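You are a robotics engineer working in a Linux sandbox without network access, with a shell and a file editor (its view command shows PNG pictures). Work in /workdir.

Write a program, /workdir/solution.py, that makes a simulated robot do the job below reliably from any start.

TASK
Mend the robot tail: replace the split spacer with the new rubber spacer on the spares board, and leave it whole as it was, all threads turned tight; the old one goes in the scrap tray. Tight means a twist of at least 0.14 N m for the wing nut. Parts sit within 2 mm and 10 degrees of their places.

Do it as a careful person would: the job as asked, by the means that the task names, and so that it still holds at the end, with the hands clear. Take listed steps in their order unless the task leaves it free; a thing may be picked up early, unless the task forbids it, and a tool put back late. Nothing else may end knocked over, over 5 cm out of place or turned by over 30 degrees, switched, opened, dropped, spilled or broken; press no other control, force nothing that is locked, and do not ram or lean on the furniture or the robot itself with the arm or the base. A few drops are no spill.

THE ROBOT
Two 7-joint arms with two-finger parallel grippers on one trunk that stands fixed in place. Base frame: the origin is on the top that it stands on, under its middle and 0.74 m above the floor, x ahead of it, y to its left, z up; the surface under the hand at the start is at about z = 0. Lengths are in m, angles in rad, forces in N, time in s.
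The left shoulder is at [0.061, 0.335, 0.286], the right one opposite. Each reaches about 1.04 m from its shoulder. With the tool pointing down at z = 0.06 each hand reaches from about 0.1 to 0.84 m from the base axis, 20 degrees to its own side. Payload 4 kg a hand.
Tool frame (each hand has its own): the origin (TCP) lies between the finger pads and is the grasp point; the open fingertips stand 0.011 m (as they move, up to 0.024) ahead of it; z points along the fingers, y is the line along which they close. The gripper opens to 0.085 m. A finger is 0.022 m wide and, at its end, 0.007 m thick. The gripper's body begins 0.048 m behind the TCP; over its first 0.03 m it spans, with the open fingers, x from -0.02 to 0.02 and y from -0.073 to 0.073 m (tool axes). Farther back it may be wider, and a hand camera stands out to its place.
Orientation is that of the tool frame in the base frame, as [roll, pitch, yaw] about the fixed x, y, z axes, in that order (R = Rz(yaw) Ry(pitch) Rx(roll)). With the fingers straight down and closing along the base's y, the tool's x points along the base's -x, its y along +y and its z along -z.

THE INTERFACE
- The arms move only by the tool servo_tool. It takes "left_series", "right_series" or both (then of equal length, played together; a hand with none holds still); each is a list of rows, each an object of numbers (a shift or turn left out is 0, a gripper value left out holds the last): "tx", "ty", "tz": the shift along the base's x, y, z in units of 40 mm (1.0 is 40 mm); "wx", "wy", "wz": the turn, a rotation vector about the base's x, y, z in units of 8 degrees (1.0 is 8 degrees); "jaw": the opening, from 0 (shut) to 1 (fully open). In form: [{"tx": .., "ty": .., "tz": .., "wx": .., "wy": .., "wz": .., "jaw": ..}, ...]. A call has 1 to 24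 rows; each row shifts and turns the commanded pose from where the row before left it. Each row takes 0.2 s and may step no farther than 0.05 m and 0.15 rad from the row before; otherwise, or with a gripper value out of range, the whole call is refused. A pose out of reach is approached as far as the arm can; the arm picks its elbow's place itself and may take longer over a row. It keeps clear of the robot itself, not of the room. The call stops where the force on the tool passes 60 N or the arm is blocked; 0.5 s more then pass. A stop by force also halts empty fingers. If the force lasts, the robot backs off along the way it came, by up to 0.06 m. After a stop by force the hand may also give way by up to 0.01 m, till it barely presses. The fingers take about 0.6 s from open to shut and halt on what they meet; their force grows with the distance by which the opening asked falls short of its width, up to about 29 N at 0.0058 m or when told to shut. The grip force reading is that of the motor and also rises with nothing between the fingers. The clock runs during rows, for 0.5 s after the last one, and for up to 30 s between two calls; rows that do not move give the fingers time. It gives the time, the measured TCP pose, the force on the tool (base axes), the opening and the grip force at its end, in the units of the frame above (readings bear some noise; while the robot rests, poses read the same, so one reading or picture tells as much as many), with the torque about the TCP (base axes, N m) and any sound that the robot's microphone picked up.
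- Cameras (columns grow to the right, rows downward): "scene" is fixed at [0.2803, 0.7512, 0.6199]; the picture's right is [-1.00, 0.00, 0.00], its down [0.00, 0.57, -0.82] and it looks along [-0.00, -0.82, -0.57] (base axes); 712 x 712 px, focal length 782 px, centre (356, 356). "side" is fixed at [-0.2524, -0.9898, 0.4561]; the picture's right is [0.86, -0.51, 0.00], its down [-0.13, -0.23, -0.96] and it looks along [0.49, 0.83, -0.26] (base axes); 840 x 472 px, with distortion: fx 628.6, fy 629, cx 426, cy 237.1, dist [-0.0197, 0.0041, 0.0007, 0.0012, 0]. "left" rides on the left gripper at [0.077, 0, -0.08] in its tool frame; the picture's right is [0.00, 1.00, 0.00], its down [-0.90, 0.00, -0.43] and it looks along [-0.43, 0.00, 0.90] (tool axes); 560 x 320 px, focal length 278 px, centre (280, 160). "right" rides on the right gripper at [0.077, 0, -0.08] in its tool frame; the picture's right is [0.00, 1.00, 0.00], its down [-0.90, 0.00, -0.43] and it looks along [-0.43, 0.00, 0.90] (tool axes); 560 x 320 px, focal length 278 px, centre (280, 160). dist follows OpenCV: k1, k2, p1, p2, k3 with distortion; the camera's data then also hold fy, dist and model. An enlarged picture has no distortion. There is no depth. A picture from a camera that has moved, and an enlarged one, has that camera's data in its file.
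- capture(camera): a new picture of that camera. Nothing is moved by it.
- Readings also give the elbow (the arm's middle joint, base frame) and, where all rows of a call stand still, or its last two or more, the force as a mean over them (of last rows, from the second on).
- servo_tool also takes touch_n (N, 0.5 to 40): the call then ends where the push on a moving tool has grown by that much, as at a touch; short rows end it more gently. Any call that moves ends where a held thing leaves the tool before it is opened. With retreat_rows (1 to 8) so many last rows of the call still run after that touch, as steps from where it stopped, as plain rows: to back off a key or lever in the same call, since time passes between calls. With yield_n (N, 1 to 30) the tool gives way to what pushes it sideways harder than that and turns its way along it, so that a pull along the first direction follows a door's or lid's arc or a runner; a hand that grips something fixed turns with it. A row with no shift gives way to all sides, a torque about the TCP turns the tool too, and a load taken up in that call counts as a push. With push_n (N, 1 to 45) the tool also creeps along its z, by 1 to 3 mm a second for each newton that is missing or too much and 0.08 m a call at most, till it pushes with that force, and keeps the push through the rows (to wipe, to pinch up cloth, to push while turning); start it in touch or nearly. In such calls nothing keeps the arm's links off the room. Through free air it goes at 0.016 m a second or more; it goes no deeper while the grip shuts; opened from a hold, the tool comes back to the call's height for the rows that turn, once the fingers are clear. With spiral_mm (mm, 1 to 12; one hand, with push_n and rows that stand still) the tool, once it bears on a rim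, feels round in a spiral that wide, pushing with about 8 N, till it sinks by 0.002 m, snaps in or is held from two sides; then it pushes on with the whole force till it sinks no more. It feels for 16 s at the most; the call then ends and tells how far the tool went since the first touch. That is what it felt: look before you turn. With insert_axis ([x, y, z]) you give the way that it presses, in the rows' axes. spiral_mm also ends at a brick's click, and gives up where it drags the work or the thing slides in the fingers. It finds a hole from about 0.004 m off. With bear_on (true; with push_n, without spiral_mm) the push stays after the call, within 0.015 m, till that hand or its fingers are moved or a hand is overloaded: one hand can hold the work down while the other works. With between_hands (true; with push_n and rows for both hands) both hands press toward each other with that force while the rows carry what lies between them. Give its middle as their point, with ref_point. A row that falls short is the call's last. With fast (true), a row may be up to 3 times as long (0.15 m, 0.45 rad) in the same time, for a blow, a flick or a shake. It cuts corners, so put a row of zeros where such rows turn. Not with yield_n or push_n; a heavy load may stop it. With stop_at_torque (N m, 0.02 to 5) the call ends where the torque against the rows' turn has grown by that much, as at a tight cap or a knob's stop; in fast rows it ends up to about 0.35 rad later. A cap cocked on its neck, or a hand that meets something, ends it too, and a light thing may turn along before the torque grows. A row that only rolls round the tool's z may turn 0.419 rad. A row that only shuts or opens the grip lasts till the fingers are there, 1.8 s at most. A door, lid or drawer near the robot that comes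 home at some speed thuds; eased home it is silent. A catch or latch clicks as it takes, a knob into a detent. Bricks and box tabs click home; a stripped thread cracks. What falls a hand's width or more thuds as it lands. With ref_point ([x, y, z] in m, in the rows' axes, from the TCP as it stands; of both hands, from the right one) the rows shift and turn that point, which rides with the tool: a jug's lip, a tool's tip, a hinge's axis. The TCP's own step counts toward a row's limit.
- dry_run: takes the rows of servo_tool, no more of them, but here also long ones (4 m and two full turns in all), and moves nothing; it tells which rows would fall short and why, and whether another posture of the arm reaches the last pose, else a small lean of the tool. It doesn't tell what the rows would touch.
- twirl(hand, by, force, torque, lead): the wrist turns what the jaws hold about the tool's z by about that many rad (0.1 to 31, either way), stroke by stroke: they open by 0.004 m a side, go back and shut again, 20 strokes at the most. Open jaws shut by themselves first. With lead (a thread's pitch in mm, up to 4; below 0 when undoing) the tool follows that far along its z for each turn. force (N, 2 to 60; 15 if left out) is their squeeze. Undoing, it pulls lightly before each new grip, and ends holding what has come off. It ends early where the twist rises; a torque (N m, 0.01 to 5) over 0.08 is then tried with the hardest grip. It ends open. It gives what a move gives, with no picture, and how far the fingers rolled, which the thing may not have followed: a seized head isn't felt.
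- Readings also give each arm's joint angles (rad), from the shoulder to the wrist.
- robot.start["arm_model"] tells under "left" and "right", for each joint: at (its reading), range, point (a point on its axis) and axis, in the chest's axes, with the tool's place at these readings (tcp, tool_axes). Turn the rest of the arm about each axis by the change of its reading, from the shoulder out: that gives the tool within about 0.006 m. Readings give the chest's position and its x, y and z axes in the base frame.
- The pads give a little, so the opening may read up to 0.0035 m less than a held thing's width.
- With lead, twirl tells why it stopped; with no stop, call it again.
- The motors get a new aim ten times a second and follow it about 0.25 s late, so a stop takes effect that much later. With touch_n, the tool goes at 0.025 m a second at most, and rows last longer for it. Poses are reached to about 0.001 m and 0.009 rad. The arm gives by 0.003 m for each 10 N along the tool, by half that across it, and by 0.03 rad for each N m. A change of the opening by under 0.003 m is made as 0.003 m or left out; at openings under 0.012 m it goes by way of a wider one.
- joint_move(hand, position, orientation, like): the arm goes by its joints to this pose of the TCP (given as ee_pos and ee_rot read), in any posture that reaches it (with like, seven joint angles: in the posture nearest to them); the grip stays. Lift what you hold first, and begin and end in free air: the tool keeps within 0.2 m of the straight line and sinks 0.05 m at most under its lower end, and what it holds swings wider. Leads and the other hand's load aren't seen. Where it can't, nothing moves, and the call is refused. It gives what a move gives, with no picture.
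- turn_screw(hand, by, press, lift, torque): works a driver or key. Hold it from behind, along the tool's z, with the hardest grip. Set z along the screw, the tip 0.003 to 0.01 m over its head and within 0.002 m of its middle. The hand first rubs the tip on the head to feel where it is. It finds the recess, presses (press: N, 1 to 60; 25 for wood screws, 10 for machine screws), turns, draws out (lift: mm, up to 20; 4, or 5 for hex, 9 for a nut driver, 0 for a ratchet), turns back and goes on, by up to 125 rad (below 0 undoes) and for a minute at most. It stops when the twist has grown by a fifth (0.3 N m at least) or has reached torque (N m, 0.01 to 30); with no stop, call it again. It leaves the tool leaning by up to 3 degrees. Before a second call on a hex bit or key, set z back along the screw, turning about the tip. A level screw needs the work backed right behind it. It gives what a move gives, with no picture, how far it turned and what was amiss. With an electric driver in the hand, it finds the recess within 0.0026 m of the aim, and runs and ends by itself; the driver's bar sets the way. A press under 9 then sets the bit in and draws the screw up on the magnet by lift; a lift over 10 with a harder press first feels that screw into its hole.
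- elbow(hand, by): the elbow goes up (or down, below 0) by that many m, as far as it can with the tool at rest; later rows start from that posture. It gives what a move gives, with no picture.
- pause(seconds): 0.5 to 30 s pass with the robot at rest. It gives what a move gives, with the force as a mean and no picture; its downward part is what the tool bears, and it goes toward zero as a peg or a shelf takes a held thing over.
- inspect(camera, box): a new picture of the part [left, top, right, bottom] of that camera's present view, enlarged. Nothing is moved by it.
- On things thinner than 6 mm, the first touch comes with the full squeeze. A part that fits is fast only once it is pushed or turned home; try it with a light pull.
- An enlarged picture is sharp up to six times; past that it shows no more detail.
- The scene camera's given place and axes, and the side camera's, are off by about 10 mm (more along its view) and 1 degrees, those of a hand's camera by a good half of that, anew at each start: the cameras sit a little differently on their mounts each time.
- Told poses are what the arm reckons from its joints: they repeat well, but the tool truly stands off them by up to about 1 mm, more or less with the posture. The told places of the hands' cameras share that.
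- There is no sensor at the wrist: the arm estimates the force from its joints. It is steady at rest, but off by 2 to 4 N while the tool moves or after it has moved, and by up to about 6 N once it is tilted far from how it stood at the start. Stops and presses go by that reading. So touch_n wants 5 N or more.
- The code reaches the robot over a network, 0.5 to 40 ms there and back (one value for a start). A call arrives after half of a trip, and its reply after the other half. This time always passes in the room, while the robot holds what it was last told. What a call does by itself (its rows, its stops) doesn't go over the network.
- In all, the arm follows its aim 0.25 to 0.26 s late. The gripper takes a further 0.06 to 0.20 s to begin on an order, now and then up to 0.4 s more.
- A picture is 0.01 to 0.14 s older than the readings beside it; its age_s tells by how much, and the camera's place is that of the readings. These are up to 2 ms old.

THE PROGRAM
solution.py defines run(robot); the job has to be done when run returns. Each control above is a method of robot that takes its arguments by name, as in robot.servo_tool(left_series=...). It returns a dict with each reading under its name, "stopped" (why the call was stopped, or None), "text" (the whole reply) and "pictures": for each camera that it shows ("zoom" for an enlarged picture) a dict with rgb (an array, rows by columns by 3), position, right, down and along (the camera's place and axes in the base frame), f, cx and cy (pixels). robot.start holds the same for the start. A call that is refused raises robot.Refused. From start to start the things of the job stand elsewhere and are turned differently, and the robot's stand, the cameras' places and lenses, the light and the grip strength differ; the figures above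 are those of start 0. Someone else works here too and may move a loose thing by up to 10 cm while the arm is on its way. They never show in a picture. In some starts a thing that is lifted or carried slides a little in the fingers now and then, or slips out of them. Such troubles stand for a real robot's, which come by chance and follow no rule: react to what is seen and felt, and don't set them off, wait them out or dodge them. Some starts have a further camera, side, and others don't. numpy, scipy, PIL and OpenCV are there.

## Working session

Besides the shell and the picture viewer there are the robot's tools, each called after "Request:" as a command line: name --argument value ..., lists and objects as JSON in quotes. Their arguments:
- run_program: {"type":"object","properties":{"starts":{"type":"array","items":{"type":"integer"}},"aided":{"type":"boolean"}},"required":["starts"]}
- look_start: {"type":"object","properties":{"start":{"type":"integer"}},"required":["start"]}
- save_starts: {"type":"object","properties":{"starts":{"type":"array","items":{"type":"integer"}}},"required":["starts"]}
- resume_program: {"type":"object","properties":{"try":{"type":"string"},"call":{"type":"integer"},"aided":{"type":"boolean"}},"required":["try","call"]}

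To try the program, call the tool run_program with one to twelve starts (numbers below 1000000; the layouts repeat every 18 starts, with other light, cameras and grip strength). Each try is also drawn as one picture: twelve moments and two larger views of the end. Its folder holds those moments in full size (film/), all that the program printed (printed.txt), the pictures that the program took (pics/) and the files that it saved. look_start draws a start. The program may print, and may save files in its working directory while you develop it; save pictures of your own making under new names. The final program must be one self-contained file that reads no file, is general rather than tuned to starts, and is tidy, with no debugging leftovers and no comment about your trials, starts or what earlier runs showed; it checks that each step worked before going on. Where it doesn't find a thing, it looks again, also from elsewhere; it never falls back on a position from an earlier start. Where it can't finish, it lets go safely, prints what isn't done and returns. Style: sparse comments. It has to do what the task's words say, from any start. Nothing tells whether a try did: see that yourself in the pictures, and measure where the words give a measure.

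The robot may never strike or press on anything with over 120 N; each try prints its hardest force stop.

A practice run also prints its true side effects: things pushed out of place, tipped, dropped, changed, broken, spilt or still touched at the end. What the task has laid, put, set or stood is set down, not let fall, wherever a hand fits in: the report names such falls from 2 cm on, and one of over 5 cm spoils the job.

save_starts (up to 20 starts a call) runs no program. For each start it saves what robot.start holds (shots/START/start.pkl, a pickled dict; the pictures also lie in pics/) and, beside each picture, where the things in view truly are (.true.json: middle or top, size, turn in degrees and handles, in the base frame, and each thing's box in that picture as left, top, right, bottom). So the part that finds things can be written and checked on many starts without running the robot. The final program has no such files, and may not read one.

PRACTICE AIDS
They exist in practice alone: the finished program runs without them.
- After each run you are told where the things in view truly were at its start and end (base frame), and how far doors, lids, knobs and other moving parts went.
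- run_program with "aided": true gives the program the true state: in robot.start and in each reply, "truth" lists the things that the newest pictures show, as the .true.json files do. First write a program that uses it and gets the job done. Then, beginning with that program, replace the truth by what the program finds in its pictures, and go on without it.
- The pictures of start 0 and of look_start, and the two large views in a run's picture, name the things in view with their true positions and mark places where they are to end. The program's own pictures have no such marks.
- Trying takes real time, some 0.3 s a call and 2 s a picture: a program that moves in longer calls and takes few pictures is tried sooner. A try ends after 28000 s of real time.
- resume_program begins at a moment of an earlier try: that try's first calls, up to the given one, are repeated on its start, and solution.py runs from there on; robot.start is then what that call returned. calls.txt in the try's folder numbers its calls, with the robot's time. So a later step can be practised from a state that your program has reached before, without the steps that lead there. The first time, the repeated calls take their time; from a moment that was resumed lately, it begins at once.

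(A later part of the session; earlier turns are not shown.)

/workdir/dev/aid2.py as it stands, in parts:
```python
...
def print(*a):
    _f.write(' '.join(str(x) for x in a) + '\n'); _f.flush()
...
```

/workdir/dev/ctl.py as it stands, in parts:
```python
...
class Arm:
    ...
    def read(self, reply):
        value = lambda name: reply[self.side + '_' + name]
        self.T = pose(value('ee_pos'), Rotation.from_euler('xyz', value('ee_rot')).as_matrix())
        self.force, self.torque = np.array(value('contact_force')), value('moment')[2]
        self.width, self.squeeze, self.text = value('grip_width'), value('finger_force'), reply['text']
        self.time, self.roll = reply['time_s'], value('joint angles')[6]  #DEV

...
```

View /tmp/a.png

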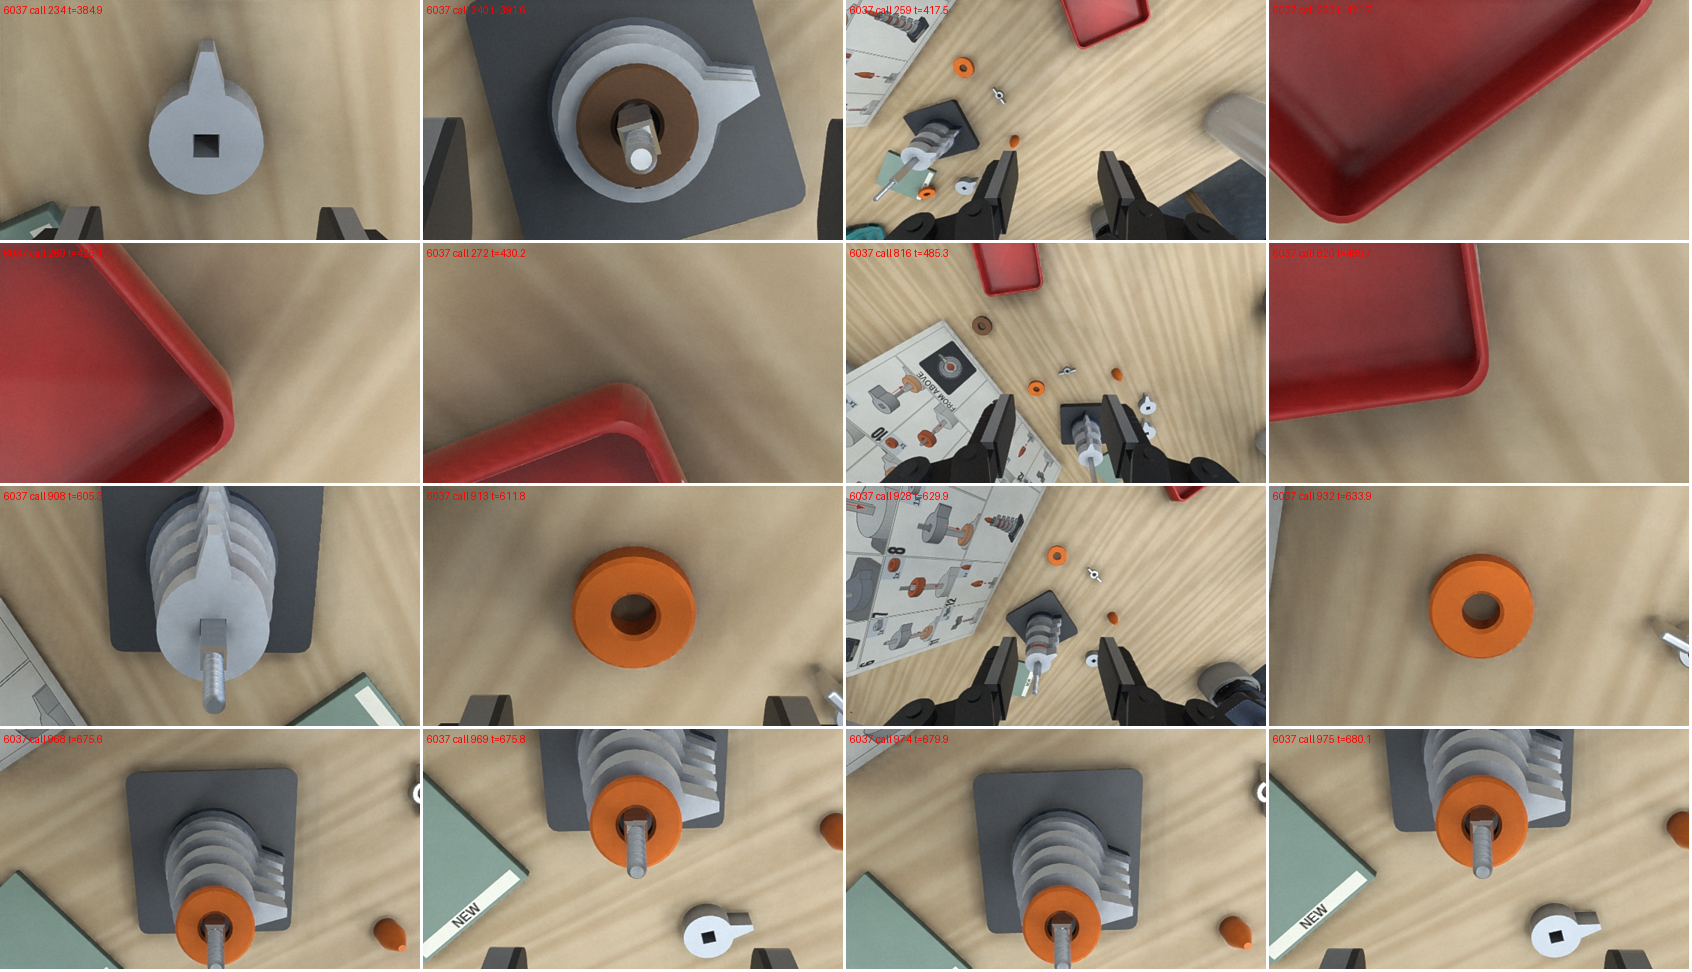

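View /tmp/b.png

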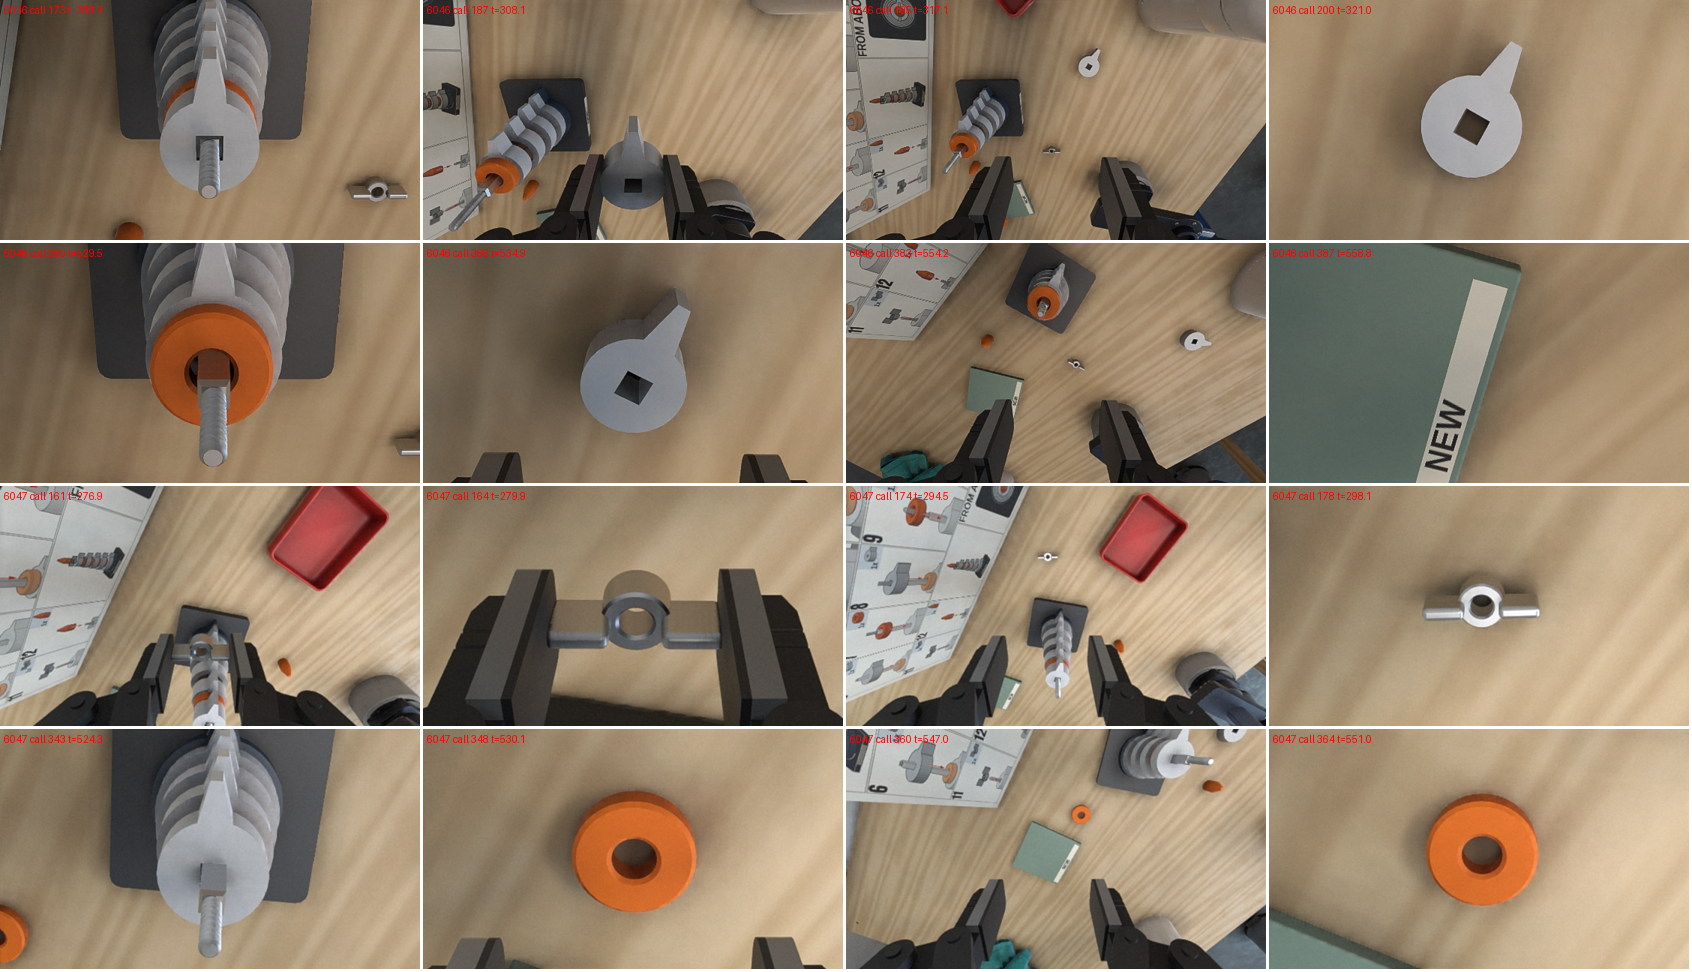

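```bash
cd /workdir && cat > solution.py <<'E'
def run(robot):
    out=open('out.txt','w')
    out.write(robot.start['text']); out.write('\nstopped: %r\n----\n' % robot.start.get('stopped'))
    out.close()
E
```

```text
(no output)
```

Request:
resume_program --try "036_start6047" --call 167

```text
start 6047: the program ran to its end; ended at 285 s after 0 calls; force stops 0; side effects: tail nut is still touched; picture: runs/037_start6047/film.png
truly, at the start (base frame, m): tail stand middle [0.333, 0.057, 0.088], turned -71.0 degrees; tail segment middle [0.335, 0.051, 0.036], turned -71.0 degrees; rubber spacer middle [0.333, 0.057, 0.049], turned -71.0 degrees; tail segment middle [0.335, 0.051, 0.062], turned -71.0 degrees; rubber spacer middle [0.333, 0.057, 0.075], turned -71.0 degrees; tail segment middle [0.335, 0.051, 0.088], turned -71.0 degrees; rubber spacer middle [0.39, 0.317, 0.013], turned -120.0 degrees; tail segment middle [0.335, 0.051, 0.113], turned -71.0 degrees; rubber spacer middle [0.333, 0.057, 0.126], turned -71.0 degrees; tail segment middle [0.335, 0.051, 0.139], turned -71.0 degrees; wing nut middle [0.333, 0.057, 0.157], turned -71.0 degrees; tail tip middle [0.333, 0.057, 0.184], turned -71.0 degrees; split spacer middle [0.333, 0.057, 0.101], turned -71.0 degrees; scrap tray top [0.3, -0.151, 0.004], turned -91.0 degrees; tail leaflet middle [0.585, 0.03, 0.133], turned -90.0 degrees; scrap tray middle [0.3, -0.151, 0.015], turned -91.0 degrees
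truly, at the end (base frame, m): tail stand middle [0.333, 0.057, 0.088], turned -71.0 degrees; tail segment middle [0.335, 0.051, 0.036], turned -71.0 degrees; rubber spacer middle [0.333, 0.057, 0.049], turned -71.0 degrees; tail segment middle [0.335, 0.051, 0.062], turned -71.0 degrees; rubber spacer middle [0.333, 0.057, 0.075], turned -71.0 degrees; tail segment middle [0.335, 0.051, 0.088], turned -71.0 degrees; rubber spacer middle [0.39, 0.317, 0.013], turned -120.0 degrees; tail segment middle [0.335, 0.051, 0.113], turned -71.0 degrees; rubber spacer middle [0.333, 0.057, 0.126], turned -71.0 degrees; tail segment middle [0.335, 0.051, 0.139], turned -71.0 degrees; wing nut middle [0.414, -0.053, 0.007], turned 32.0 degrees; tail tip middle [0.2, 0.031, 0.017], turned -75.0 degrees; split spacer middle [0.333, 0.057, 0.101], turned -71.0 degrees; scrap tray top [0.3, -0.151, 0.004], turned -91.0 degrees; scrap tray middle [0.3, -0.151, 0.015], turned -91.0 degrees; tail leaflet middle [0.585, 0.03, 0.133], turned -90.0 degrees
```

```bash
cd /workdir && cp dev/final_033.py solution.py && cmp solution.py runs/036_start6047/solution.py && echo "final restored" && d=$(ls -d runs/*_start6047 | tail -1) && echo $d && grep -v -E "^right_|^chest" $d/out.txt
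```

```text
final restored
runs/037_start6047
time_s: 285.1
left_ee_pos: [0.4076, -0.0562, 0.0389]
left_ee_rot: [3.136, -0.005, -1.019]
left_contact_force: [-1.2, 0.0, -0.9]
left_moment: [-0.08, -0.24, -0.05]
left_grip_width: 0.0
left_finger_force: 28.7
left_joint angles: [0.443, 0.934, -0.686, 1.564, 0.7, 0.899, -0.358]
left_elbow: [0.3662, 0.1919, 0.539]
left joints allow a turn about the tool's z of: [3.665, -4.014]
stopped in row 3 (left hand): the force on the tool changed by as much as was asked; the commanded pose now lies on the row's line, as far along as the tool got
stopped: "stopped in row 3 (left hand): the force on the tool changed by as much as was asked; the commanded pose now lies on the row's line, as far along as the tool got"
----
```

```bash
cd /workdir && cmp solution.py runs/036_start6047/solution.py && cmp solution.py runs/033_start6024/solution.py && echo "solution.py is the tested program" && python3 -c "import ast;ast.parse(open('solution.py').read());print('parses')" && wc -l solution.py && grep -n -E "^(import|from) " solution.py; grep -c -i -E "#DEV|truth|pickle|open\(" solution.py; cat runs/033_start60*/printed.txt runs/036_start60*/printed.txt | wc -c
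```

```text
solution.py is the tested program
parses
1621 solution.py
5:from functools import partial
6:from itertools import groupby, product
8:import cv2
9:import numpy as np
10:from scipy.spatial.transform import Rotation
0
0
```

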